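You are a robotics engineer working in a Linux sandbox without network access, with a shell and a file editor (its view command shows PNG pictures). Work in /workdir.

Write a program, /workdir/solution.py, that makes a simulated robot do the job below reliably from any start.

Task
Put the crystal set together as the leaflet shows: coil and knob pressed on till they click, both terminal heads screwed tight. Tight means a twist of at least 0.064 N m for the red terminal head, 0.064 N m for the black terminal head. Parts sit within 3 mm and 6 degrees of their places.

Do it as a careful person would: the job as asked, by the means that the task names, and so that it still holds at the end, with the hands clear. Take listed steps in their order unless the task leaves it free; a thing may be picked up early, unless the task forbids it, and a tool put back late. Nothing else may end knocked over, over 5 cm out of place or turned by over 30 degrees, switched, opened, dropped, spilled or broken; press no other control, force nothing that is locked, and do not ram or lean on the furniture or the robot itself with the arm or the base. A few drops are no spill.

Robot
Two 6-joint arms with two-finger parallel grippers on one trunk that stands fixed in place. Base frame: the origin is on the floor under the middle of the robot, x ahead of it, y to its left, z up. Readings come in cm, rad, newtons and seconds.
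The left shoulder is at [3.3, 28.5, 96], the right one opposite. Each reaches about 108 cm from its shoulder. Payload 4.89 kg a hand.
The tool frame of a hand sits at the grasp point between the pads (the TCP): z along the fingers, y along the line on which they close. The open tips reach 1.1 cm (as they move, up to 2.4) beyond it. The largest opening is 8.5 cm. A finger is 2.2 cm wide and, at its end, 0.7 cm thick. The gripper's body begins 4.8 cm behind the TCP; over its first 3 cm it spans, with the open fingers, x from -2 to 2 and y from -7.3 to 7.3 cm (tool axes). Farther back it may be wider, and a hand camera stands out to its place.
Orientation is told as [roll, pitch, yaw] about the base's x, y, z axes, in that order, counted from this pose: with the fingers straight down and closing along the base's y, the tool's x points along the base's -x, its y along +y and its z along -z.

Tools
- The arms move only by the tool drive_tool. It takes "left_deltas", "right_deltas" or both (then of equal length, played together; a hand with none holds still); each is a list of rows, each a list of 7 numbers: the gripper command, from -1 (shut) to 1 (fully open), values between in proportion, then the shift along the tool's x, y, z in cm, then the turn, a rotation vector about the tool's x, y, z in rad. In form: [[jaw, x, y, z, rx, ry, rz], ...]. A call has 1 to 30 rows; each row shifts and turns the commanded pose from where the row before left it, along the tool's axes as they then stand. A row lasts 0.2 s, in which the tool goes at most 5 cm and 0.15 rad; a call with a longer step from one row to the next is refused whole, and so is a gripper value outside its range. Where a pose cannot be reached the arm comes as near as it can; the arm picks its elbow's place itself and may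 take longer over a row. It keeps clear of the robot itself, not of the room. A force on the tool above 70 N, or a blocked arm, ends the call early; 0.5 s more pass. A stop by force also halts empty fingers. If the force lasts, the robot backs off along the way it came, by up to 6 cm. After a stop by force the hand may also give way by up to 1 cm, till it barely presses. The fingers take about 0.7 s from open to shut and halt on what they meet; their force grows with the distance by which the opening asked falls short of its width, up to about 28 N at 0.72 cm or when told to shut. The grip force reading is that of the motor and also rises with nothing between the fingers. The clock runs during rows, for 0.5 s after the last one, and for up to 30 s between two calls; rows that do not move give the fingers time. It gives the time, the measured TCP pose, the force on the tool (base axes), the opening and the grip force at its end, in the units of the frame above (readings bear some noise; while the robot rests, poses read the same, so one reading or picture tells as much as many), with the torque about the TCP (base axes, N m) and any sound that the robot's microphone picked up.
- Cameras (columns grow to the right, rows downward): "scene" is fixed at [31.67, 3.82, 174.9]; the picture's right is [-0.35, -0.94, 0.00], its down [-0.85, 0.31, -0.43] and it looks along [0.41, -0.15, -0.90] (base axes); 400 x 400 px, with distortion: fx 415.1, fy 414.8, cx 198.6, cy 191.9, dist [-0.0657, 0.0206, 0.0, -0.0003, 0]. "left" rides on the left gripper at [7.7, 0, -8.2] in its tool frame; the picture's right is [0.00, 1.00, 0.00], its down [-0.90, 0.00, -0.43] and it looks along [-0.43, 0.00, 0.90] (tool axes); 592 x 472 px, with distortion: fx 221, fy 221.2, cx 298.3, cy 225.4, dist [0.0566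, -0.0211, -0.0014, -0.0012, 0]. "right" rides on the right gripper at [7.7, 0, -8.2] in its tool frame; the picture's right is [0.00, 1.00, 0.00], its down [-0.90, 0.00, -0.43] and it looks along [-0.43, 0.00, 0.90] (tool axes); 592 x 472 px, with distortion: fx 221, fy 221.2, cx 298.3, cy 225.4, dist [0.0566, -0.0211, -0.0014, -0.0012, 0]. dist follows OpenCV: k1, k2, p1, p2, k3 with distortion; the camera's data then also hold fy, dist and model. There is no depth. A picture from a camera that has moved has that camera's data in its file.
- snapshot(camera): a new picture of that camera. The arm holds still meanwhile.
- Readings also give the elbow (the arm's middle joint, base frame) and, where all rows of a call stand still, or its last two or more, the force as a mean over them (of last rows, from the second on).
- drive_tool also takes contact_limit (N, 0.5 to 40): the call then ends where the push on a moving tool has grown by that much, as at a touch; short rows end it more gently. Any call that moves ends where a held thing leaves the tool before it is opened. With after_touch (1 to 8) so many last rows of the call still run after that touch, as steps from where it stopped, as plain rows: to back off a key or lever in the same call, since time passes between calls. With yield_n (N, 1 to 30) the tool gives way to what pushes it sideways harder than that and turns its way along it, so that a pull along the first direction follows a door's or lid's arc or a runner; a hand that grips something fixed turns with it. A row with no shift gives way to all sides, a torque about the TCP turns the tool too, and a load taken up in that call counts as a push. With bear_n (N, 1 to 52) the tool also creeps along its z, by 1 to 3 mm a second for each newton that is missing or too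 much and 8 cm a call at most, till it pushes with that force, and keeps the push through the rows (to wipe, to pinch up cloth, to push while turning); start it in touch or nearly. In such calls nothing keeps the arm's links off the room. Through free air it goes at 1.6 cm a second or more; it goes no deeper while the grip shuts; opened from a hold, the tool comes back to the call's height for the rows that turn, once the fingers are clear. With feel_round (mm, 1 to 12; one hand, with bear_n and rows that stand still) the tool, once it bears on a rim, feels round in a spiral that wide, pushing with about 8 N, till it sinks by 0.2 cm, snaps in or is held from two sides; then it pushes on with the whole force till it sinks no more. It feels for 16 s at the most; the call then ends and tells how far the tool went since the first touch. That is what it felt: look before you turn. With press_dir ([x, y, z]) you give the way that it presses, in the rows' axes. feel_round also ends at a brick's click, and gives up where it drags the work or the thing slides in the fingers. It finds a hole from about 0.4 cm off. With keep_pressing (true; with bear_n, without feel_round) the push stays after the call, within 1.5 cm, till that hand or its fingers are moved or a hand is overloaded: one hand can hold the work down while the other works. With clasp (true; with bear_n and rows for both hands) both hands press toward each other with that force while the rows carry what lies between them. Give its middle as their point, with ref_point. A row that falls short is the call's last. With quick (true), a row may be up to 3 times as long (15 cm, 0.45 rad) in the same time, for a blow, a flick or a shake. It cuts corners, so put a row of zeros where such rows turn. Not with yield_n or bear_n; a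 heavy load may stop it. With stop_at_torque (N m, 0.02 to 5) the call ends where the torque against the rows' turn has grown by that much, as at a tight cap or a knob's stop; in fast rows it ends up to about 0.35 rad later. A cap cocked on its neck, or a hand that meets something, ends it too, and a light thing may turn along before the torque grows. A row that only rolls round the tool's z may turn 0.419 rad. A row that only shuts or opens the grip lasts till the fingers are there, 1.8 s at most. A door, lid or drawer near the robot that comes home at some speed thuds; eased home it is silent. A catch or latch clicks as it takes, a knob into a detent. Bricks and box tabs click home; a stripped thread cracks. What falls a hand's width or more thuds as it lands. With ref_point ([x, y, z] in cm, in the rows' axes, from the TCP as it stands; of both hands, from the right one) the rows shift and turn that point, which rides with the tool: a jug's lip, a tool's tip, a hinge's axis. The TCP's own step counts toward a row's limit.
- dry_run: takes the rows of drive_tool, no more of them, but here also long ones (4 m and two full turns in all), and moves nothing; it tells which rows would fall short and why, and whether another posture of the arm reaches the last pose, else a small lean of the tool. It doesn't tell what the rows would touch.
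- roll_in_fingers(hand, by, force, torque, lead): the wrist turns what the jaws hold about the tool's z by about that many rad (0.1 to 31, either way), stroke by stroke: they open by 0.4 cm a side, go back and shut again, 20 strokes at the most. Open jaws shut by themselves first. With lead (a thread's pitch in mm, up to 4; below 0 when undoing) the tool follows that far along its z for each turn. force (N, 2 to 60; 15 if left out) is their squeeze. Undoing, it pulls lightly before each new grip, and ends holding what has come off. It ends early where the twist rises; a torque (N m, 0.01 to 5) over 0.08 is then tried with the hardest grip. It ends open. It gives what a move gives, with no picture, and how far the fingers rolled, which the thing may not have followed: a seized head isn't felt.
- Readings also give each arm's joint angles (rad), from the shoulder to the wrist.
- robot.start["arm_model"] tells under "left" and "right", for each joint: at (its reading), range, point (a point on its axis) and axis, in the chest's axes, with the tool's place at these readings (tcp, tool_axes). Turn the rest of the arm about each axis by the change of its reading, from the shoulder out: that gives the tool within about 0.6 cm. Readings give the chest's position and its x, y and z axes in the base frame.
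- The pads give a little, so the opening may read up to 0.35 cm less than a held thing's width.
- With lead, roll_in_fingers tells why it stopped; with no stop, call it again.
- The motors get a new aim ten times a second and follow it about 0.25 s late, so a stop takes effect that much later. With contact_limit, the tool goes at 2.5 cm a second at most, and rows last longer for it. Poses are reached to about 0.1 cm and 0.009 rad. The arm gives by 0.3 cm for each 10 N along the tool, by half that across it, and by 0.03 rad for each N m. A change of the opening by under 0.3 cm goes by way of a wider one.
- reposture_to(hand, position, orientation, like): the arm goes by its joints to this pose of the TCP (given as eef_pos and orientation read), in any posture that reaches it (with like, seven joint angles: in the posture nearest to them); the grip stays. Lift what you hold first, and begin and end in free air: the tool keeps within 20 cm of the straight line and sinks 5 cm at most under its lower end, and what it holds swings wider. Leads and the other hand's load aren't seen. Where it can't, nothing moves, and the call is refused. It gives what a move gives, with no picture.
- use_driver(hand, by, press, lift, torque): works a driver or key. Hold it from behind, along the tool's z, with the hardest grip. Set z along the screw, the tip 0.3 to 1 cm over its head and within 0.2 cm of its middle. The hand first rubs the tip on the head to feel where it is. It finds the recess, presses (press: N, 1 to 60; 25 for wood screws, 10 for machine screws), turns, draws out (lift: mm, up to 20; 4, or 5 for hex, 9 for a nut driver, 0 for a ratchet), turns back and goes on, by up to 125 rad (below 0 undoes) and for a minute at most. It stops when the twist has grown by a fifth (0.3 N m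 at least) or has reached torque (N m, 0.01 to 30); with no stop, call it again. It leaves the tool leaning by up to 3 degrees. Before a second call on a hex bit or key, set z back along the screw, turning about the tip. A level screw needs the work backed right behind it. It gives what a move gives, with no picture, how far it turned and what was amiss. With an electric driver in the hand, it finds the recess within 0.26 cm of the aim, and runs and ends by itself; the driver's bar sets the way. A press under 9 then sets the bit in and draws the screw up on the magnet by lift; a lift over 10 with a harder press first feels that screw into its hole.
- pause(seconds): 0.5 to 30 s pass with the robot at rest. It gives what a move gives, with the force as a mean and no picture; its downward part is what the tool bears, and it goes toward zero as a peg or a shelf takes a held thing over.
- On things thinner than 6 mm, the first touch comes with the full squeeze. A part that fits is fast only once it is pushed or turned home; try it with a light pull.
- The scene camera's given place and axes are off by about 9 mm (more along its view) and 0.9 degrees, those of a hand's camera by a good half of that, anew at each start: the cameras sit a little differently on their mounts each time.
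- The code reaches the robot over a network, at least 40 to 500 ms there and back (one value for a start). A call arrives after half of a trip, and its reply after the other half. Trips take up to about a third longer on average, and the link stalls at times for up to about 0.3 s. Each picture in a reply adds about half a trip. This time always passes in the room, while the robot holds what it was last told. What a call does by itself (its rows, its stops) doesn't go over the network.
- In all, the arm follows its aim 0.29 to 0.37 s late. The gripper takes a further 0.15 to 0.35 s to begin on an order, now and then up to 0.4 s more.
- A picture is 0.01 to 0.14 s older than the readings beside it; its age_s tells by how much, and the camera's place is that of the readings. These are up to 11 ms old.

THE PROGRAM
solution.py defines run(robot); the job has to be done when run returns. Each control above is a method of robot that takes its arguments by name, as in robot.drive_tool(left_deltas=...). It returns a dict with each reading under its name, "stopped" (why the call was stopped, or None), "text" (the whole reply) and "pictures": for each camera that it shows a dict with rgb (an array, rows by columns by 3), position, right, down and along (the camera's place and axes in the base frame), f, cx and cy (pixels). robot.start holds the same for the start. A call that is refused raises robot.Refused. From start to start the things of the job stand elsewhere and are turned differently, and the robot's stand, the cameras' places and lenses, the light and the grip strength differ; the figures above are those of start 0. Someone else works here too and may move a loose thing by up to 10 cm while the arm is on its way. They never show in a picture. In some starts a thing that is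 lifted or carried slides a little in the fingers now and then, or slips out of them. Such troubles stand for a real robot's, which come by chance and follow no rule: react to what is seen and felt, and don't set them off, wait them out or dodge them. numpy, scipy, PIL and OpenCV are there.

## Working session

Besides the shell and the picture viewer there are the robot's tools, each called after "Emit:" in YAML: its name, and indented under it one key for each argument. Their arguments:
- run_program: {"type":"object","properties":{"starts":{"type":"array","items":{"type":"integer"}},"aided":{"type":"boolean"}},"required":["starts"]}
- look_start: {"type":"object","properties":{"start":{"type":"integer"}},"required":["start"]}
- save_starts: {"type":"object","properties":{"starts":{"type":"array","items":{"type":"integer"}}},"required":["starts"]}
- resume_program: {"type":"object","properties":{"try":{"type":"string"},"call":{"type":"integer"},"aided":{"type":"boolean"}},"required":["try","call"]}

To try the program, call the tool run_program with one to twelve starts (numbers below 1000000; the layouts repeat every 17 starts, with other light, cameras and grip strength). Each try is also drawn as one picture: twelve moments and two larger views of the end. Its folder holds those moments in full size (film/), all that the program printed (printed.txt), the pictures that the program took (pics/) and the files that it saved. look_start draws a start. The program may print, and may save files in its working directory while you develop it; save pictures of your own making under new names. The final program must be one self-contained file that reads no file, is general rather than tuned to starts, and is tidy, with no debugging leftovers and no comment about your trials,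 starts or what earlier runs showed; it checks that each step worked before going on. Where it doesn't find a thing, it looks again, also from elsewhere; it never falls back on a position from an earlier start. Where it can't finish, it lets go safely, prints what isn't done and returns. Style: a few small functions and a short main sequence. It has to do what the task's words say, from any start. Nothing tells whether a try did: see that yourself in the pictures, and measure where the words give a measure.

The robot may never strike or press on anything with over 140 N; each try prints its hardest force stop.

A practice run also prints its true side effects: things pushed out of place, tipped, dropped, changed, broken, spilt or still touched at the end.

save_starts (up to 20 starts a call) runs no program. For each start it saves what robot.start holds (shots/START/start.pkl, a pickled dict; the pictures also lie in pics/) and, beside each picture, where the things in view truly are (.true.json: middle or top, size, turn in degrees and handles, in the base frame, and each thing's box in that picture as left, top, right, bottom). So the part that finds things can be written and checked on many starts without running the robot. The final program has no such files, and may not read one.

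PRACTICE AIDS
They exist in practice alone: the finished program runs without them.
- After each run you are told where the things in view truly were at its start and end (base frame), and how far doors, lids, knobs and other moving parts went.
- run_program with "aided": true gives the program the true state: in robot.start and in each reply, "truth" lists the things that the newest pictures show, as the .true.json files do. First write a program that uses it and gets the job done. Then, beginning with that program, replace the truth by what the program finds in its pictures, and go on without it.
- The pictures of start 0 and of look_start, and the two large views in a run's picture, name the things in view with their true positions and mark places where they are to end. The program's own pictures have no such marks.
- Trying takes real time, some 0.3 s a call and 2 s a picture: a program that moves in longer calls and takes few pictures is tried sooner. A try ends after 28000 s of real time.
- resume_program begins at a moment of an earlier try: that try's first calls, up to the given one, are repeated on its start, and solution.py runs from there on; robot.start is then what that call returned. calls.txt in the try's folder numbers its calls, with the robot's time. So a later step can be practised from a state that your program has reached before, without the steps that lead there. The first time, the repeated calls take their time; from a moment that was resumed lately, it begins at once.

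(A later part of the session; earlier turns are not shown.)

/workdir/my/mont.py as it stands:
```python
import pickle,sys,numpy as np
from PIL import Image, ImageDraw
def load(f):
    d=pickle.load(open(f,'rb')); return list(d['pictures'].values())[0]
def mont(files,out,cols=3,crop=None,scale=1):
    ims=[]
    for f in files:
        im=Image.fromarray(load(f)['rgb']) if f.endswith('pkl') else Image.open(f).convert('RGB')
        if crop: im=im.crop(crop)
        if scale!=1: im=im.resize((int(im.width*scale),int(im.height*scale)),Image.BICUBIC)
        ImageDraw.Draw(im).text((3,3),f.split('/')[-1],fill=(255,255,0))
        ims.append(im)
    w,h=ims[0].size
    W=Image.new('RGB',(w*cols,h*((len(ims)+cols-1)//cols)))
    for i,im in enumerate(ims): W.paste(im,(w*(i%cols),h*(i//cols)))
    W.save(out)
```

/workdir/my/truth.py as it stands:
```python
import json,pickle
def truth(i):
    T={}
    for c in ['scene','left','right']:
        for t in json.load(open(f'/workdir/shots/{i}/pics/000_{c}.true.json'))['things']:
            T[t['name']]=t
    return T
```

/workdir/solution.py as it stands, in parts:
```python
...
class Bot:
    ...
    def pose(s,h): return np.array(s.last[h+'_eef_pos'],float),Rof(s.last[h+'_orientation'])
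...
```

```bash
cd /workdir
cat > my/motion.py <<'EOF'
"""Puts the crystal set together in the leaflet's order. Lengths are in cm, angles in rad."""
import math
from dataclasses import dataclass

import cv2
import numpy as np
from scipy import ndimage
from scipy.spatial.transform import Rotation

UP = np.array([0.0, 0.0, 1.0])
FINGERS_DOWN = np.diag([-1.0, 1.0, -1.0])


class Trouble(Exception):
    """A step did not work out."""


# ---------------------------------------------------------------- poses

def turn(axis, angle):
    """Rotation matrix about the x, y or z axis."""
    c, s = math.cos(angle), math.sin(angle)
    return np.array({"x": [[1, 0, 0], [0, c, -s], [0, s, c]], "y": [[c, 0, s], [0, 1, 0], [-s, 0, c]],
                     "z": [[c, -s, 0], [s, c, 0], [0, 0, 1]]}[axis], float)


def spin(vector):
    return Rotation.from_rotvec(vector).as_matrix()


def unit(v):
    return v / np.maximum(np.linalg.norm(v, axis=-1, keepdims=True), 1e-9)


def wrap(angle):
    return (angle + np.pi) % (2 * np.pi) - np.pi


def tool_axes(yaw, lean=0.0, roll=0.0):
    """Tool orientation; a positive lean points the fingers along the yaw and lowers the camera."""
    return turn("z", yaw) @ turn("y", -lean) @ turn("x", roll) @ FINGERS_DOWN


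class Pose:
    """A rigid frame: origin p and axes R (columns)."""

    def __init__(self, p, R=np.eye(3)):
        self.p, self.R = np.array(p, float), R

    def __matmul__(self, other):
        return Pose(self.p + self.R @ other.p, self.R @ other.R)

    def inverse(self):
        return Pose(-self.R.T @ self.p, self.R.T)

    def apply(self, points):
        return np.asarray(points, float) @ self.R.T + self.p

    def shifted(self, by):
        return Pose(self.p + by, self.R)

    def step_to(self, other):
        """Shift and rotation vector to another pose, in this pose's axes."""
        return np.r_[self.R.T @ (other.p - self.p), Rotation.from_matrix(self.R.T @ other.R).as_rotvec()]

    def stepped(self, step):
        return self @ Pose(step[:3], spin(step[3:]))

    @property
    def tilt(self):
        return math.acos(np.clip(self.R[2, 2], -1, 1))

    @property
    def yaw(self):
        return math.atan2(self.R[1, 0], self.R[0, 0])


# ---------------------------------------------------------------- the arms

SHOULDER = {"left": np.array([6.0, 42.0, 96.0]), "right": np.array([6.0, -42.0, 96.0])}
ARM_OFFSET = {"left": 13.4, "right": -13.4}
TOOL_LENGTH, WRIST_LINK, LONGEST_ARM, SHORTEST_ARM, WRIST_RANGE = 24.2, 10.0, 81.0, 24.0, 2.9
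FULL_GAP = 8.5


def arm_state(side, tool):
    """Distance from shoulder to wrist, angle of the last joint and sideways lean for a tool pose."""
    x, y, z = tool.R.T
    wrist = tool.p - TOOL_LENGTH * z - SHOULDER[side]
    heading = math.atan2(wrist[1], wrist[0]) + math.asin(ARM_OFFSET[side] / max(math.hypot(*wrist[:2]), 14.0))
    normal = np.array([-math.sin(heading), math.cos(heading), 0.0])
    link = np.array([-z[2] * normal[1], z[2] * normal[0], z[0] * normal[1] - z[1] * normal[0]])
    link /= math.sqrt(link @ link) + 1e-9
    arm = wrist + ARM_OFFSET[side] * normal - WRIST_LINK * link
    return math.sqrt(arm @ arm), math.atan2(-link @ y, -link @ x), abs(z @ normal)


def reaches(side, tool):
    length, wrist_angle, sideways = arm_state(side, tool)
    return SHORTEST_ARM < length < LONGEST_ARM and abs(wrist_angle) < WRIST_RANGE and sideways < 0.85


def within_reach(side, tool):
    """The same pose, drawn toward the shoulder as far as the arm's length asks."""
    inward = unit((SHOULDER[side] - tool.p) * [1, 1, 0])
    for _ in range(4):
        tool = tool.shifted(inward * max(arm_state(side, tool)[0] - LONGEST_ARM - 0.1, 0.0))
    return tool


def line(start, end, step=4.5):
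    """Evenly spaced poses that lead straight from start to end."""
    move = start.step_to(end)
    count = max(1, math.ceil(np.linalg.norm(move[:3]) / step), math.ceil(np.linalg.norm(move[3:]) / 0.14))
    return [start.stepped(move * (i + 1) / count) for i in range(count)]


class Arm:
    """One arm with its gripper. It keeps track of the commanded pose, from which all rows count."""

    def __init__(self, robot, side):
        self.robot, self.side, self.reply = robot, side, robot.start
        self.aim, self.gap_asked, self.agreeing = self.tool, FULL_GAP, 1

    def read(self, name):
        return self.reply[f"{self.side}_{name}"]

    @property
    def tool(self):
        roll, pitch, yaw = self.read("orientation")
        return Pose(self.read("eef_pos"), tool_axes(yaw, -pitch, roll))

    @property
    def gap(self):
        return self.read("finger_gap")

    def drive(self, poses, gap=None, touching=False, **options):
        """Plays one row for each pose. Returns whether the robot stopped early."""
        self.gap_asked = self.gap_asked if gap is None else gap
        jaw = float(np.clip(2 * self.gap_asked / FULL_GAP - 1, -1, 1))
        steps = [a.step_to(b) for a, b in zip([self.aim] + poses, poses)]
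        rows = [[jaw] + [round(float(v), 5) + 0.0 for v in step] for step in steps]
        for first in range(0, len(rows), 30):
            self.reply = self.robot.drive_tool(**{f"{self.side}_deltas": rows[first:first + 30]}, **options)
            if self.reply["stopped"]:
                break
        self.aim = poses[-1]
        if self.reply["stopped"] or "bear_n" in options:
            self.aim, self.agreeing = self.tool, 0
        elif not touching:
            miss = self.aim.step_to(self.tool)
            lost = np.linalg.norm(miss[:3]) > 0.2 or np.linalg.norm(miss[3:]) > 0.02
            self.agreeing = 1 if lost else min(self.agreeing + 1, 4)
            self.aim = self.aim.stepped(miss / self.agreeing)
        return bool(self.reply["stopped"])

    def go(self, goal, step=4.5, still=0, **options):
        return self.drive(line(self.aim, goal, step) + [goal] * still, **options)

    def set_gap(self, gap):
        self.drive([self.aim], gap=gap, touching=True)

    def heard(self, *sounds):
        return any(sound in str(self.reply.get("heard", "")) for sound in sounds)
EOF
cat > my/dev.py <<'EOF'

import pickle
def show(a,tag):
    r=a.reply; h=a.side
    t=[l[:110] for l in r['text'].split('\n') if not l.startswith(('left_','left j','right_','right j','chest','time_s')) ]
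    print(tag,r['time_s'],*[f'{v:.2f}' for v in r[h+'_eef_pos']],'F',*r[h+'_force'],'T',*r[h+'_wrist_torque'],'gap',r[h+'_finger_gap'],r[h+'_grasp_force'],*t, r.get('heard',''))
def snap(robot,c,name):
    r=robot.snapshot(camera=c); pickle.dump(dict(r),open(name+'.pkl','wb')); return r
def tru(robot,n,quiet=False):
    for cam in ['scene','right','left']:
        T={t['name']:t for t in robot.snapshot(camera=cam)['truth']}
        if n in T: break
    t=T.get(n)
    if not quiet: print('  truth',t and (n,t['centre'],t['yaw'],t['tilt'],t['foot_top_z']))
    return t
EOF
cat > my/e7.py <<'EOF'

def pick(a,n,zt,w,R,back=0,gap=0):
    c=np.array(tru(a.robot,n,1)['centre'])
    def at(c,z): return Pose(np.array([c[0],c[1],z])-R[:,2]*back,R)
    a.go(at(c,90),gap=w+1.6)
    t=tru(a.robot,n,1); c=np.array(t['centre'])
    a.go(at(c,zt+3)); a.go(at(c,zt),step=1,still=1); a.set_gap(gap); show(a,'grip')
    off=a.tool.R.T@(np.array([c[0],c[1],t['foot_top_z'][0]])-a.tool.p); off[1]=0
    a.go(within_reach(a.side,a.aim.shifted(UP*4)),step=1.5); a.go(within_reach(a.side,a.aim.shifted(UP*9)))
    return off
def lean_screw(robot,L,Rr):
    a=L; Rr.go(Pose([35,-55,110],tool_axes(0)))
    t=tru(robot,'crystal set'); base=Pose([t['centre'][0],t['centre'][1],0],turn('z',math.radians(t['yaw'])))
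    lean=math.radians(33); post=base.apply([-6.8,-4.4,0])
    R=tool_axes(-.6,lean)
    off=pick(a,'red terminal head',75.1+.8,1.9,R,back=2.25)
    hold=lambda yaw,z: Pose(post+UP*z-tool_axes(yaw,lean)@off,tool_axes(yaw,lean))
    ok=[y for y in np.arange(-2,2,.05) if reaches('left',hold(y,81))]; print(ok[0],ok[-1])
    y0=(ok[0]+ok[-1])/2
    a.go(hold(y0,86)); a.go(hold(y0,82),still=1); show(a,'above'); print(a.read('joint angles'),arm_state('left',a.tool))
    d=list(a.aim.R.T@-UP)
    a.drive([a.aim]*2,bear_n=6,press_dir=d); show(a,'bear'); print('foot',a.tool.apply(off),post)
    if a.tool.apply(off)[2]>81.15:
        a.drive([a.aim]*2,bear_n=8,press_dir=d,feel_round=3); show(a,'feel'); print('foot',a.tool.apply(off))
    a.set_gap(2.9); tru(robot,'red terminal head')
    z=80.9
    for i in range(9):
        n=math.ceil((ok[-1]-ok[0])/.14)
        a.drive([hold(y,z) for y in np.linspace(y0,ok[-1],n+1)[1:]]+[hold(ok[-1],z)]); y0=ok[0]
        a.set_gap(1.6); show(a,'shut')
        st=a.drive([hold(y,z) for y in np.linspace(ok[-1],ok[0],n+1)[1:]],touching=True,stop_at_torque=.08); show(a,'turn')
        z-=(ok[-1]-ok[0])/6.28*.08
        a.set_gap(2.9)
        if st: y0=math.atan2(-a.aim.R[0,1],a.aim.R[1,1])
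        if i%3==2: tru(robot,'red terminal head'); tru(robot,'crystal set')
    a.go(within_reach('left',a.aim.shifted(UP*5)))
BASE=Pose([79.10,.45,0],turn('z',math.radians(-45.55)))
def insert(a,n,l,z0,off,R,w,err,force,feel=0):
    at=lambda z: Pose(BASE.apply([*l,z])-R@off+err,R)
    a.go(at(z0+6)); a.go(at(z0+.4),still=1); snap(a.robot,a.side,n[:5]+'_above')
    d=list(R.T@-UP)
    a.drive([a.aim]*2,bear_n=5,press_dir=d); show(a,'bear'); print('  foot',a.tool.apply(off))
    if feel:
        a.drive([a.aim]*2,bear_n=8,press_dir=d,feel_round=feel); show(a,'feel'); print('  foot',a.tool.apply(off))
    for f in force:
        a.drive([a.aim]*3,bear_n=f,press_dir=d); show(a,f'bear{f}'); print('  foot',a.tool.apply(off))
    a.drive([a.aim]*2); show(a,'rest')
    a.set_gap(w+1.2); show(a,'open'); a.go(a.aim.shifted(UP*8),step=2); print(a.aim.p,a.tool.p)
    tru(a.robot,n); tru(a.robot,'crystal set')
def var_a(robot,L,a):
    L.go(Pose([35,55,110],tool_axes(0)))
    R=tool_axes(.8)
    off=pick(a,'crystal cup',78.65,1.4,R); insert(a,'crystal cup',(-5.2,1.8),80.6,off,R,1.4,np.array([.2,.1,0]),[],3)
    R=tool_axes(math.radians(44),.3)
    off=pick(a,'green ring coil',81.2,6,R,back=.8); snap(robot,'right','coil_rim'); insert(a,'green ring coil',(3.78,3.8),81.4,off,R,6,np.zeros(3),[10,15,20,28])
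def var_b(robot,L,a):
    for k,(g,yaw) in enumerate([(2,0),(2,1.57),(5,1.57),(8.5,1.57)]):
        a.go(Pose([55,-18,105],tool_axes(yaw)),gap=g)
        if k==0: L.go(Pose([55,8,106],tool_axes(-1.57,1.1)))
        snap(robot,'left',f'grip{k}')
    L.go(Pose([35,55,110],tool_axes(0)))
    R=tool_axes(math.radians(-46),.3)
    off=pick(a,'green ring coil',82.4,1.6,R,back=1.2); insert(a,'green ring coil',(3.78,3.8),81.4,off,R,1.6,np.array([.15,.15,0]),[10,15,20,28],3)
def run(robot):
    L,R=Arm(robot,'left'),Arm(robot,'right')
    T={t['name']:t for t in robot.start['truth']}
    if T['crystal set']['centre'][0]>85: lean_screw(robot,L,R)
    else: (var_b if abs(robot.start['right_eef_pos'][0]-64.45)<.05 else var_a)(robot,L,R)
    print(' '*1500)
EOF
cat my/motion.py my/dev.py my/e7.py > solution.py
```

```text
(no output)
```

Emit:
run_program:
  starts: [8,25,5]
  aided: true

```text
start 8: the program ran to its end; ended at 50 s after 32 calls; force stops 0; side effects: none; picture: runs/010_start8/film.png
truly, at the start (base frame, cm): crystal set middle [79.1, 0.4, 78.3], turned -46.0 degrees; crystal cup middle [69.5, -2.8, 76.3], turned -178.0 degrees; glass tube middle [56.0, 6.0, 77.1], turned 21.0 degrees; whisker cap middle [68.3, 14.4, 78.0], turned -46.0 degrees; green ring coil middle [93.4, -10.1, 79.8], turned -46.0 degrees; cream skirted knob middle [85.8, -18.4, 76.1], turned -91.0 degrees; red terminal head middle [63.5, 15.4, 75.9], turned -113.0 degrees; black terminal head middle [59.0, -11.0, 74.8], turned 80.0 degrees; blue t-shirt middle [48.4, 32.6, 78.8]; yellow duster middle [70.0, 47.9, 75.8]; wash basket middle [47.4, 30.4, 76.5], turned -135.0 degrees; crystal set leaflet middle [99.4, 26.1, 87.3], turned -43.0 degrees
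truly, at the end (base frame, cm): crystal set middle [79.1, 0.4, 78.3], turned -46.0 degrees; crystal cup middle [69.5, -2.8, 76.3], turned -178.0 degrees; glass tube middle [56.0, 6.0, 77.1], turned 21.0 degrees; whisker cap middle [68.3, 14.4, 78.0], turned -46.0 degrees; green ring coil middle [84.5, 0.3, 84.3], turned -46.0 degrees; cream skirted knob middle [85.8, -18.4, 76.1], turned -91.0 degrees; red terminal head middle [63.5, 15.4, 75.9], turned -113.0 degrees; black terminal head middle [59.0, -11.0, 74.8], turned 80.0 degrees; teal job board middle [77.6, -1.0, 75.8], turned -46.0 degrees; crystal set leaflet middle [99.4, 26.1, 87.3], turned -43.0 degrees; blue t-shirt middle [48.4, 32.6, 78.8]; wash basket middle [47.4, 30.4, 76.5], turned -135.0 degrees
1] stopped in row 2 (right hand): it sank and bears again, or is held from two sides; the commanded pose is now t 
  foot [84.48938566  0.32278017 80.39223025]
bear10 40.0 84.12 0.86 88.40 F -1.6 -1.3 9.3 T -0.14 0.06 -0.01 gap 1.37 23.6 
  foot [84.49112328  0.32162005 80.36350351]
bear15 41.4 84.10 0.80 88.06 F -1.6 -0.4 10.3 T -0.02 0.04 0.0 gap 1.37 23.8 
  foot [84.48237962  0.27248365 80.02331078]
bear20 42.8 84.13 0.78 87.94 F -2.0 -2.1 18.5 T -0.08 0.14 0.01 gap 1.37 23.8 heard: snap snap
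  foot [84.53941465  0.25645454 79.90438296]
bear28 44.1 84.18 0.72 87.86 F -2.8 -4.0 26.6 T -0.17 0.03 -0.01 gap 1.37 23.7 
  foot [84.63312878  0.17179486 79.82837459]
rest 45.3 84.18 0.72 87.86 F -2.0 -4.5 27.1 T -0.14 0.04 -0.01 gap 1.37 23.5 
open 47.5 84.18 0.70 87.86 F 0.9 0.7 -0.6 T 0.0 0.0 0.02 gap 2.77 0.1 
[84.16  0.62 94.2 ] [84.16  0.62 94.2 ]
  truth ('green ring coil', [84.5, 0.3, 84.3], -46.0, 0, [79.9, 88.7])
  truth ('crystal set', [79.1, 0.4, 78.3], -46.0, 0, [75.1, 81.5])

start 25: the program ran to its end; ended at 65 s after 41 calls; force stops 0; side effects: none; picture: runs/010_start25/film.png
truly, at the start (base frame, cm): crystal set middle [79.1, 0.4, 78.3], turned -46.0 degrees; crystal cup middle [69.5, -2.8, 76.3], turned -178.0 degrees; glass tube middle [56.0, 6.0, 77.1], turned 21.0 degrees; whisker cap middle [68.3, 14.4, 78.0], turned -46.0 degrees; green ring coil middle [93.4, -10.1, 79.8], turned -46.0 degrees; cream skirted knob middle [85.8, -18.4, 76.1], turned -91.0 degrees; red terminal head middle [63.5, 15.4, 75.9], turned -113.0 degrees; black terminal head middle [59.0, -11.0, 74.8], turned 80.0 degrees; blue t-shirt middle [48.4, 32.6, 78.8]; wash basket middle [47.4, 30.4, 76.5], turned -135.0 degrees; yellow duster middle [70.0, 47.9, 75.8]; teal job board middle [77.6, -1.0, 75.8], turned -46.0 degrees; crystal set leaflet middle [99.4, 26.1, 87.3], turned -43.0 degrees
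truly, at the end (base frame, cm): crystal set middle [79.1, 0.4, 78.3], turned -46.0 degrees; crystal cup middle [76.8, 5.4, 80.9], turned -178.0 degrees; glass tube middle [56.0, 6.0, 77.1], turned 21.0 degrees; whisker cap middle [68.3, 14.4, 78.0], turned -46.0 degrees; green ring coil middle [84.4, 0.3, 84.3], turned -46.0 degrees; cream skirted knob middle [85.8, -18.4, 76.1], turned -91.0 degrees; red terminal head middle [63.5, 15.4, 75.9], turned -113.0 degrees; black terminal head middle [59.0, -11.0, 74.8], turned 80.0 degrees; teal job board middle [77.6, -1.0, 75.8], turned -46.0 degrees; crystal set leaflet middle [99.4, 26.1, 87.3], turned -43.0 degrees; blue t-shirt middle [48.4, 32.6, 78.8]; wash basket middle [47.4, 30.4, 76.5], turned -135.0 degrees
T -0.08 -0.06 -0.01 gap 5.97 35.5 
bear 51.5 84.00 0.15 88.07 F -0.1 0.0 -1.2 T 0.01 0.01 0.03 gap 5.97 35.9 
  foot [84.24263355  0.4005664  81.5197218 ]
bear10 53.2 84.07 0.13 87.10 F 2.6 -0.4 3.5 T -0.02 -0.17 -0.01 gap 5.97 35.8 
  foot [84.36746613  0.38966607 80.55233732]
bear15 54.8 84.04 0.13 86.81 F 0.4 -1.4 11.2 T -0.08 -0.01 -0.02 gap 5.97 35.9 
  foot [84.37331032  0.37119152 80.26335735]
bear20 56.4 84.07 0.11 86.43 F 1.7 -1.5 15.1 T -0.01 0.01 -0.01 gap 5.97 36.0 heard: snap snap
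  foot [84.40394938  0.3694575  79.8840884 ]
bear28 58.0 84.16 0.08 86.32 F -1.1 -1.6 23.9 T 0.08 -0.04 -0.01 gap 5.97 36.2 
  foot [84.54047582  0.36656176 79.77775882]
rest 59.5 84.16 0.08 86.32 F -0.3 -1.3 24.1 T 0.06 -0.04 -0.01 gap 5.97 36.2 
open 62.0 84.16 0.08 86.32 F -0.2 1.2 0.1 T 0.01 -0.01 0.01 gap 7.27 0.1 
[84.05  0.13 92.75] [84.05  0.13 92.75]
  truth ('green ring coil', [84.4, 0.3, 84.3], -46.0, 0, [79.9, 88.7])
  truth ('crystal set', [79.1, 0.4, 78.3], -46.0, 0, [75.1, 81.5])

start 5: the program ran to its end; ended at 126 s after 59 calls; force stops 0; side effects: none; picture: runs/010_start5/film.png
truly, at the start (base frame, cm): crystal set middle [90.8, 10.5, 78.3], turned 115.0 degrees; crystal cup middle [75.9, -8.1, 76.3], turned 129.0 degrees; glass tube middle [69.7, 10.2, 77.1], turned -35.0 degrees; whisker cap middle [75.2, 20.2, 78.0], turned -45.0 degrees; green ring coil middle [100.7, -3.8, 79.8], turned -45.0 degrees; cream skirted knob middle [77.4, 2.7, 76.1], turned 17.0 degrees; red terminal head middle [81.7, -9.9, 75.9], turned -60.0 degrees; black terminal head middle [81.7, -18.1, 74.9], turned 139.0 degrees; blue t-shirt middle [55.5, 39.6, 78.8]; wash basket middle [54.4, 37.5, 76.5], turned -135.0 degrees; yellow duster middle [77.1, 55.0, 75.8]
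truly, at the end (base frame, cm): crystal set middle [90.9, 10.4, 78.3], turned 115.0 degrees; crystal cup middle [75.9, -8.1, 76.3], turned 129.0 degrees; glass tube middle [69.7, 10.2, 77.1], turned -35.0 degrees; whisker cap middle [75.2, 20.2, 78.0], turned -45.0 degrees; green ring coil middle [100.7, -3.8, 79.8], turned -45.0 degrees; cream skirted knob middle [77.4, 2.7, 76.1], turned 17.0 degrees; red terminal head middle [97.7, 6.1, 81.5], turned 26.0 degrees; black terminal head middle [81.7, -18.1, 74.9], turned 139.0 degrees; teal job board middle [84.8, 5.0, 75.8], turned -45.0 degrees; crystal set leaflet middle [109.8, 23.6, 87.3], turned -44.0 degrees; folded blue t-shirt middle [117.3, -25.3, 74.9], turned -46.0 degrees; folded blue t-shirt middle [116.5, -26.9, 76.9], turned -44.0 degrees; red tray middle [138.2, -2.5, 75.1], turned -45.0 degrees
.4 2.3 0.8 T 0.06 0.05 0.04 gap 1.86 11.1 
turn 79.7 97.47 7.32 83.40 F 1.4 0.3 0.3 T -0.05 -0.03 0.04 gap 1.85 10.5 
shut 86.4 96.76 5.47 83.30 F 0.5 0.1 0.3 T 0.02 0.0 -0.01 gap 1.87 8.2 
turn 90.0 97.52 7.23 83.29 F 4.0 -2.9 0.8 T -0.07 -0.04 0.03 gap 1.83 8.1 
  truth ('red terminal head', [97.8, 6.1, 81.6], 0.0, 0, [80.7, 82.4])
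  truth ('crystal set', [90.9, 10.4, 78.3], 115.0, 0, [75.1, 81.5])
shut 97.6 96.86 5.50 83.23 F 0.7 -0.5 0.1 T -0.01 -0.02 0.0 gap 1.88 11.1 
turn 101.3 97.40 7.27 83.25 F 0.5 -0.9 -4.6 T 0.07 0.04 -0.01 gap 1.88 11.3 
shut 108.6 96.65 5.52 83.36 F -3.2 3.7 0.3 T 0.04 0.07 0.04 gap 1.87 10.8 
turn 112.3 97.41 7.35 83.34 F 0.0 0.8 2.3 T -0.01 -0.01 0.05 gap 1.87 11.2 
shut 119.2 96.73 5.55 83.19 F -0.2 -0.5 0.4 T -0.03 0.01 -0.01 gap 1.86 8.3 
turn 122.8 97.46 7.22 83.19 F -1.6 -2.6 0.3 T 0.0 0.07 -0.07 gap 1.86 7.7 
  truth ('red terminal head', [97.7, 6.1, 81.5], 26.0, 0, [80.7, 82.3])
  truth ('crystal set', [90.9, 10.4, 78.3], 115.0, 0, [75.1, 81.5])
```

```bash
cd /workdir; for D in runs/010*; do echo $D; cat $D/printed.txt | tr -d "'," | sed 's/ *$//'; done
```

```text
runs/010_start25
grip 11.8 69.43 -2.75 78.57 F -1.4 -0.5 0.6 T 0.01 -0.04 0.01 gap 1.4 36.2
bear 20.1 77.18 5.52 84.09 F -0.1 0.1 -0.4 T 0.0 -0.01 0.02 gap 1.4 35.8
  foot [77.19179068  5.52215059 80.61983238]
feel 26.7 76.77 5.40 83.18 F -0.4 0.0 1.9 T -0.01 0.02 0.0 gap 1.4 36.0 the right tool went since the first touch: [-0.42 -0.12 -0.9] stopped in row 2 (right hand): it sank and bears again or is held from two sides; the commanded pose is now t
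  foot [76.77197637  5.40202682 79.70981284]
rest 28.1 76.77 5.40 83.18 F -1.1 0.2 0.6 T -0.02 0.04 0.0 gap 1.4 35.5
open 30.0 76.77 5.40 83.18 F -1.0 0.4 -0.2 T -0.01 0.01 0.0 gap 2.64 0.0
[76.92  5.24 91.16] [76.92  5.24 91.16]
  truth (crystal cup [76.8 5.4 80.9] -178.0 0 [79.7 82.0])
  truth (crystal set [79.1 0.4 78.3] -46.0 0 [75.1 81.5])
grip 42.6 93.04 -10.23 81.95 F 1.5 -1.8 2.0 T -0.08 -0.06 -0.01 gap 5.97 35.5
bear 51.5 84.00 0.15 88.07 F -0.1 0.0 -1.2 T 0.01 0.01 0.03 gap 5.97 35.9
  foot [84.24263355  0.4005664  81.5197218 ]
bear10 53.2 84.07 0.13 87.10 F 2.6 -0.4 3.5 T -0.02 -0.17 -0.01 gap 5.97 35.8
  foot [84.36746613  0.38966607 80.55233732]
bear15 54.8 84.04 0.13 86.81 F 0.4 -1.4 11.2 T -0.08 -0.01 -0.02 gap 5.97 35.9
  foot [84.37331032  0.37119152 80.26335735]
bear20 56.4 84.07 0.11 86.43 F 1.7 -1.5 15.1 T -0.01 0.01 -0.01 gap 5.97 36.0 heard: snap snap
  foot [84.40394938  0.3694575  79.8840884 ]
bear28 58.0 84.16 0.08 86.32 F -1.1 -1.6 23.9 T 0.08 -0.04 -0.01 gap 5.97 36.2
  foot [84.54047582  0.36656176 79.77775882]
rest 59.5 84.16 0.08 86.32 F -0.3 -1.3 24.1 T 0.06 -0.04 -0.01 gap 5.97 36.2
open 62.0 84.16 0.08 86.32 F -0.2 1.2 0.1 T 0.01 -0.01 0.01 gap 7.27 0.1
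[84.05  0.13 92.75] [84.05  0.13 92.75]
  truth (green ring coil [84.4 0.3 84.3] -46.0 0 [79.9 88.7])
  truth (crystal set [79.1 0.4 78.3] -46.0 0 [75.1 81.5])

runs/010_start5
  truth (crystal set [90.8 10.5 78.3] 115.0 0 [75.1 81.5])
grip 11.7 80.68 -9.29 77.74 F 0.4 0.8 -0.7 T -0.03 -0.01 0.0 gap 1.88 29.0
-1.3499999999999994 0.6000000000000023
above 17.8 96.44 6.63 84.69 F -0.1 0.1 -0.4 T -0.01 0.01 0.0 gap 1.88 28.9
[0.211 1.117 0.0 0.85 2.543 1.48 -0.134] (74.43872186582826 -0.13427405385619484 np.float64(0.08952076970312273))
bear 19.1 96.45 6.59 84.23 F -0.7 -0.2 0.2 T -0.01 -0.01 -0.01 gap 1.88 28.7
foot [97.55605363  6.14617982 81.59222906] [97.66155844  6.1966274   0.        ]
feel 25.4 96.35 6.59 83.50 F -3.9 0.4 0.6 T 0.02 0.01 -0.03 gap 1.88 29.2 the left tool went since the first touch: [-0.09 0.0 -0.02] stopped in row 2 (left hand): it sank and bears again or is held from two sides; the commanded pose is now th
foot [97.48118302  6.14527062 80.87306123]
  truth (red terminal head [97.5 6.1 81.7] -47.0 0 [80.9 82.5])
shut 32.8 96.80 5.64 83.52 F 0.7 0.3 -0.2 T 0.02 0.0 -0.03 gap 1.88 10.9
turn 36.5 97.30 7.24 83.53 F -2.4 -1.3 -0.5 T 0.0 0.08 -0.03 gap 1.84 10.7
shut 43.4 96.60 5.65 83.51 F -3.3 2.8 2.2 T 0.09 0.07 0.07 gap 1.84 8.2
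turn 47.1 97.39 7.29 83.51 F -1.9 1.5 1.5 T -0.02 0.06 -0.01 gap 1.87 8.2
shut 53.9 96.70 5.51 83.42 F -4.1 3.8 0.5 T 0.0 0.03 0.05 gap 1.89 11.0
turn 57.5 97.46 7.25 83.44 F -0.9 -1.9 -0.3 T -0.04 0.09 0.0 gap 1.89 10.9
  truth (red terminal head [97.7 6.1 81.6] -24.0 0 [80.8 82.5])
  truth (crystal set [90.9 10.4 78.3] 115.0 0 [75.1 81.5])
shut 64.9 96.83 5.52 83.26 F -0.4 0.2 -0.8 T -0.01 -0.01 0.0 gap 1.87 10.7
turn 68.6 97.42 7.32 83.26 F -2.7 0.4 -4.9 T 0.09 0.12 0.01 gap 1.87 10.5
shut 75.9 96.69 5.56 83.43 F -2.4 2.3 0.8 T 0.06 0.05 0.04 gap 1.86 11.1
turn 79.7 97.47 7.32 83.40 F 1.4 0.3 0.3 T -0.05 -0.03 0.04 gap 1.85 10.5
shut 86.4 96.76 5.47 83.30 F 0.5 0.1 0.3 T 0.02 0.0 -0.01 gap 1.87 8.2
turn 90.0 97.52 7.23 83.29 F 4.0 -2.9 0.8 T -0.07 -0.04 0.03 gap 1.83 8.1
  truth (red terminal head [97.8 6.1 81.6] 0.0 0 [80.7 82.4])
  truth (crystal set [90.9 10.4 78.3] 115.0 0 [75.1 81.5])
shut 97.6 96.86 5.50 83.23 F 0.7 -0.5 0.1 T -0.01 -0.02 0.0 gap 1.88 11.1
turn 101.3 97.40 7.27 83.25 F 0.5 -0.9 -4.6 T 0.07 0.04 -0.01 gap 1.88 11.3
shut 108.6 96.65 5.52 83.36 F -3.2 3.7 0.3 T 0.04 0.07 0.04 gap 1.87 10.8
turn 112.3 97.41 7.35 83.34 F 0.0 0.8 2.3 T -0.01 -0.01 0.05 gap 1.87 11.2
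shut 119.2 96.73 5.55 83.19 F -0.2 -0.5 0.4 T -0.03 0.01 -0.01 gap 1.86 8.3
turn 122.8 97.46 7.22 83.19 F -1.6 -2.6 0.3 T 0.0 0.07 -0.07 gap 1.86 7.7
  truth (red terminal head [97.7 6.1 81.5] 26.0 0 [80.7 82.3])
  truth (crystal set [90.9 10.4 78.3] 115.0 0 [75.1 81.5])

runs/010_start8
grip 25.9 93.09 -9.76 83.45 F -0.1 -0.2 0.7 T -0.02 -0.04 -0.03 gap 1.37 23.5
bear 33.0 84.28 0.96 89.57 F 0.4 -0.5 -0.3 T 0.0 0.0 0.01 gap 1.37 24.1
  foot [84.57698226  0.62984939 81.51918243]
feel 38.6 84.13 0.85 88.43 F 0.2 -0.7 1.0 T -0.03 -0.05 -0.01 gap 1.37 23.6 the right tool went since the first touch: [-0.15 -0.14 -1.01] stopped in row 2 (right hand): it sank and bears again or is held from two sides; the commanded pose is now t
  foot [84.48938566  0.32278017 80.39223025]
bear10 40.0 84.12 0.86 88.40 F -1.6 -1.3 9.3 T -0.14 0.06 -0.01 gap 1.37 23.6
  foot [84.49112328  0.32162005 80.36350351]
bear15 41.4 84.10 0.80 88.06 F -1.6 -0.4 10.3 T -0.02 0.04 0.0 gap 1.37 23.8
  foot [84.48237962  0.27248365 80.02331078]
bear20 42.8 84.13 0.78 87.94 F -2.0 -2.1 18.5 T -0.08 0.14 0.01 gap 1.37 23.8 heard: snap snap
  foot [84.53941465  0.25645454 79.90438296]
bear28 44.1 84.18 0.72 87.86 F -2.8 -4.0 26.6 T -0.17 0.03 -0.01 gap 1.37 23.7
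  foot [84.63312878  0.17179486 79.82837459]
rest 45.3 84.18 0.72 87.86 F -2.0 -4.5 27.1 T -0.14 0.04 -0.01 gap 1.37 23.5
open 47.5 84.18 0.70 87.86 F 0.9 0.7 -0.6 T 0.0 0.0 0.02 gap 2.77 0.1
[84.16  0.62 94.2 ] [84.16  0.62 94.2 ]
  truth (green ring coil [84.5 0.3 84.3] -46.0 0 [79.9 88.7])
  truth (crystal set [79.1 0.4 78.3] -46.0 0 [75.1 81.5])
```

```bash
cd /workdir && ls my runs && cat my/motion.py
```

```text
my:
ba0.py
ba1.py
cal8.npy
cal8b.npy
dev.py
e1.py
e2.py
e3.py
e4.py
e5.py
e6.py
e7.py
leaf.png
lib0.py
m1.py
mont.py
motion.py
reach.py
scenes.png
truth.py
v.png
v2.png
vis0.py

runs:
002_start1
004_start8
005_start8
006_start8
007_start8
008_start1
008_start2
008_start3
009_start25
009_start5
009_start8
010_start25
010_start5
010_start8
"""Puts the crystal set together in the leaflet's order. Lengths are in cm, angles in rad."""
import math
from dataclasses import dataclass

import cv2
import numpy as np
from scipy import ndimage
from scipy.spatial.transform import Rotation

UP = np.array([0.0, 0.0, 1.0])
FINGERS_DOWN = np.diag([-1.0, 1.0, -1.0])


class Trouble(Exception):
    """A step did not work out."""


# ---------------------------------------------------------------- poses

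def turn(axis, angle):
    """Rotation matrix about the x, y or z axis."""
    c, s = math.cos(angle), math.sin(angle)
    return np.array({"x": [[1, 0, 0], [0, c, -s], [0, s, c]], "y": [[c, 0, s], [0, 1, 0], [-s, 0, c]],
                     "z": [[c, -s, 0], [s, c, 0], [0, 0, 1]]}[axis], float)


def spin(vector):
    return Rotation.from_rotvec(vector).as_matrix()


def unit(v):
    return v / np.maximum(np.linalg.norm(v, axis=-1, keepdims=True), 1e-9)


def wrap(angle):
    return (angle + np.pi) % (2 * np.pi) - np.pi


def tool_axes(yaw, lean=0.0, roll=0.0):
    """Tool orientation; a positive lean points the fingers along the yaw and lowers the camera."""
    return turn("z", yaw) @ turn("y", -lean) @ turn("x", roll) @ FINGERS_DOWN


class Pose:
    """A rigid frame: origin p and axes R (columns)."""

    def __init__(self, p, R=np.eye(3)):
        self.p, self.R = np.array(p, float), R

    def __matmul__(self, other):
        return Pose(self.p + self.R @ other.p, self.R @ other.R)

    def inverse(self):
        return Pose(-self.R.T @ self.p, self.R.T)

    def apply(self, points):
        return np.asarray(points, float) @ self.R.T + self.p

    def shifted(self, by):
        return Pose(self.p + by, self.R)

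    def step_to(self, other):
        """Shift and rotation vector to another pose, in this pose's axes."""
        return np.r_[self.R.T @ (other.p - self.p), Rotation.from_matrix(self.R.T @ other.R).as_rotvec()]

    def stepped(self, step):
        return self @ Pose(step[:3], spin(step[3:]))

    @property
    def tilt(self):
        return math.acos(np.clip(self.R[2, 2], -1, 1))

    @property
    def yaw(self):
        return math.atan2(self.R[1, 0], self.R[0, 0])


# ---------------------------------------------------------------- the arms

SHOULDER = {"left": np.array([6.0, 42.0, 96.0]), "right": np.array([6.0, -42.0, 96.0])}
ARM_OFFSET = {"left": 13.4, "right": -13.4}
TOOL_LENGTH, WRIST_LINK, LONGEST_ARM, SHORTEST_ARM, WRIST_RANGE = 24.2, 10.0, 81.0, 24.0, 2.9
FULL_GAP = 8.5


def arm_state(side, tool):
    """Distance from shoulder to wrist, angle of the last joint and sideways lean for a tool pose."""
    x, y, z = tool.R.T
    wrist = tool.p - TOOL_LENGTH * z - SHOULDER[side]
    heading = math.atan2(wrist[1], wrist[0]) + math.asin(ARM_OFFSET[side] / max(math.hypot(*wrist[:2]), 14.0))
    normal = np.array([-math.sin(heading), math.cos(heading), 0.0])
    link = np.array([-z[2] * normal[1], z[2] * normal[0], z[0] * normal[1] - z[1] * normal[0]])
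    link /= math.sqrt(link @ link) + 1e-9
    arm = wrist + ARM_OFFSET[side] * normal - WRIST_LINK * link
    return math.sqrt(arm @ arm), math.atan2(-link @ y, -link @ x), abs(z @ normal)


def reaches(side, tool):
    length, wrist_angle, sideways = arm_state(side, tool)
    return SHORTEST_ARM < length < LONGEST_ARM and abs(wrist_angle) < WRIST_RANGE and sideways < 0.85


def within_reach(side, tool):
    """The same pose, drawn toward the shoulder as far as the arm's length asks."""
    inward = unit((SHOULDER[side] - tool.p) * [1, 1, 0])
    for _ in range(4):
        tool = tool.shifted(inward * max(arm_state(side, tool)[0] - LONGEST_ARM - 0.1, 0.0))
    return tool


def line(start, end, step=4.5):
    """Evenly spaced poses that lead straight from start to end."""
    move = start.step_to(end)
    count = max(1, math.ceil(np.linalg.norm(move[:3]) / step), math.ceil(np.linalg.norm(move[3:]) / 0.14))
    return [start.stepped(move * (i + 1) / count) for i in range(count)]


class Arm:
    """One arm with its gripper. It keeps track of the commanded pose, from which all rows count."""

    def __init__(self, robot, side):
        self.robot, self.side, self.reply = robot, side, robot.start
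        self.aim, self.gap_asked, self.agreeing = self.tool, FULL_GAP, 1

    def read(self, name):
        return self.reply[f"{self.side}_{name}"]

    @property
    def tool(self):
        roll, pitch, yaw = self.read("orientation")
        return Pose(self.read("eef_pos"), tool_axes(yaw, -pitch, roll))

    @property
    def gap(self):
        return self.read("finger_gap")

    def drive(self, poses, gap=None, touching=False, **options):
        """Plays one row for each pose. Returns whether the robot stopped early."""
        self.gap_asked = self.gap_asked if gap is None else gap
        jaw = float(np.clip(2 * self.gap_asked / FULL_GAP - 1, -1, 1))
        steps = [a.step_to(b) for a, b in zip([self.aim] + poses, poses)]
        rows = [[jaw] + [round(float(v), 5) + 0.0 for v in step] for step in steps]
        for first in range(0, len(rows), 30):
            self.reply = self.robot.drive_tool(**{f"{self.side}_deltas": rows[first:first + 30]}, **options)
            if self.reply["stopped"]:
                break
        self.aim = poses[-1]
        if self.reply["stopped"] or "bear_n" in options:
            self.aim, self.agreeing = self.tool, 0
        elif not touching:
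            miss = self.aim.step_to(self.tool)
            lost = np.linalg.norm(miss[:3]) > 0.2 or np.linalg.norm(miss[3:]) > 0.02
            self.agreeing = 1 if lost else min(self.agreeing + 1, 4)
            self.aim = self.aim.stepped(miss / self.agreeing)
        return bool(self.reply["stopped"])

    def go(self, goal, step=4.5, still=0, **options):
        return self.drive(line(self.aim, goal, step) + [goal] * still, **options)

    def set_gap(self, gap):
        self.drive([self.aim], gap=gap, touching=True)

    def heard(self, *sounds):
        return any(sound in str(self.reply.get("heard", "")) for sound in sounds)
```

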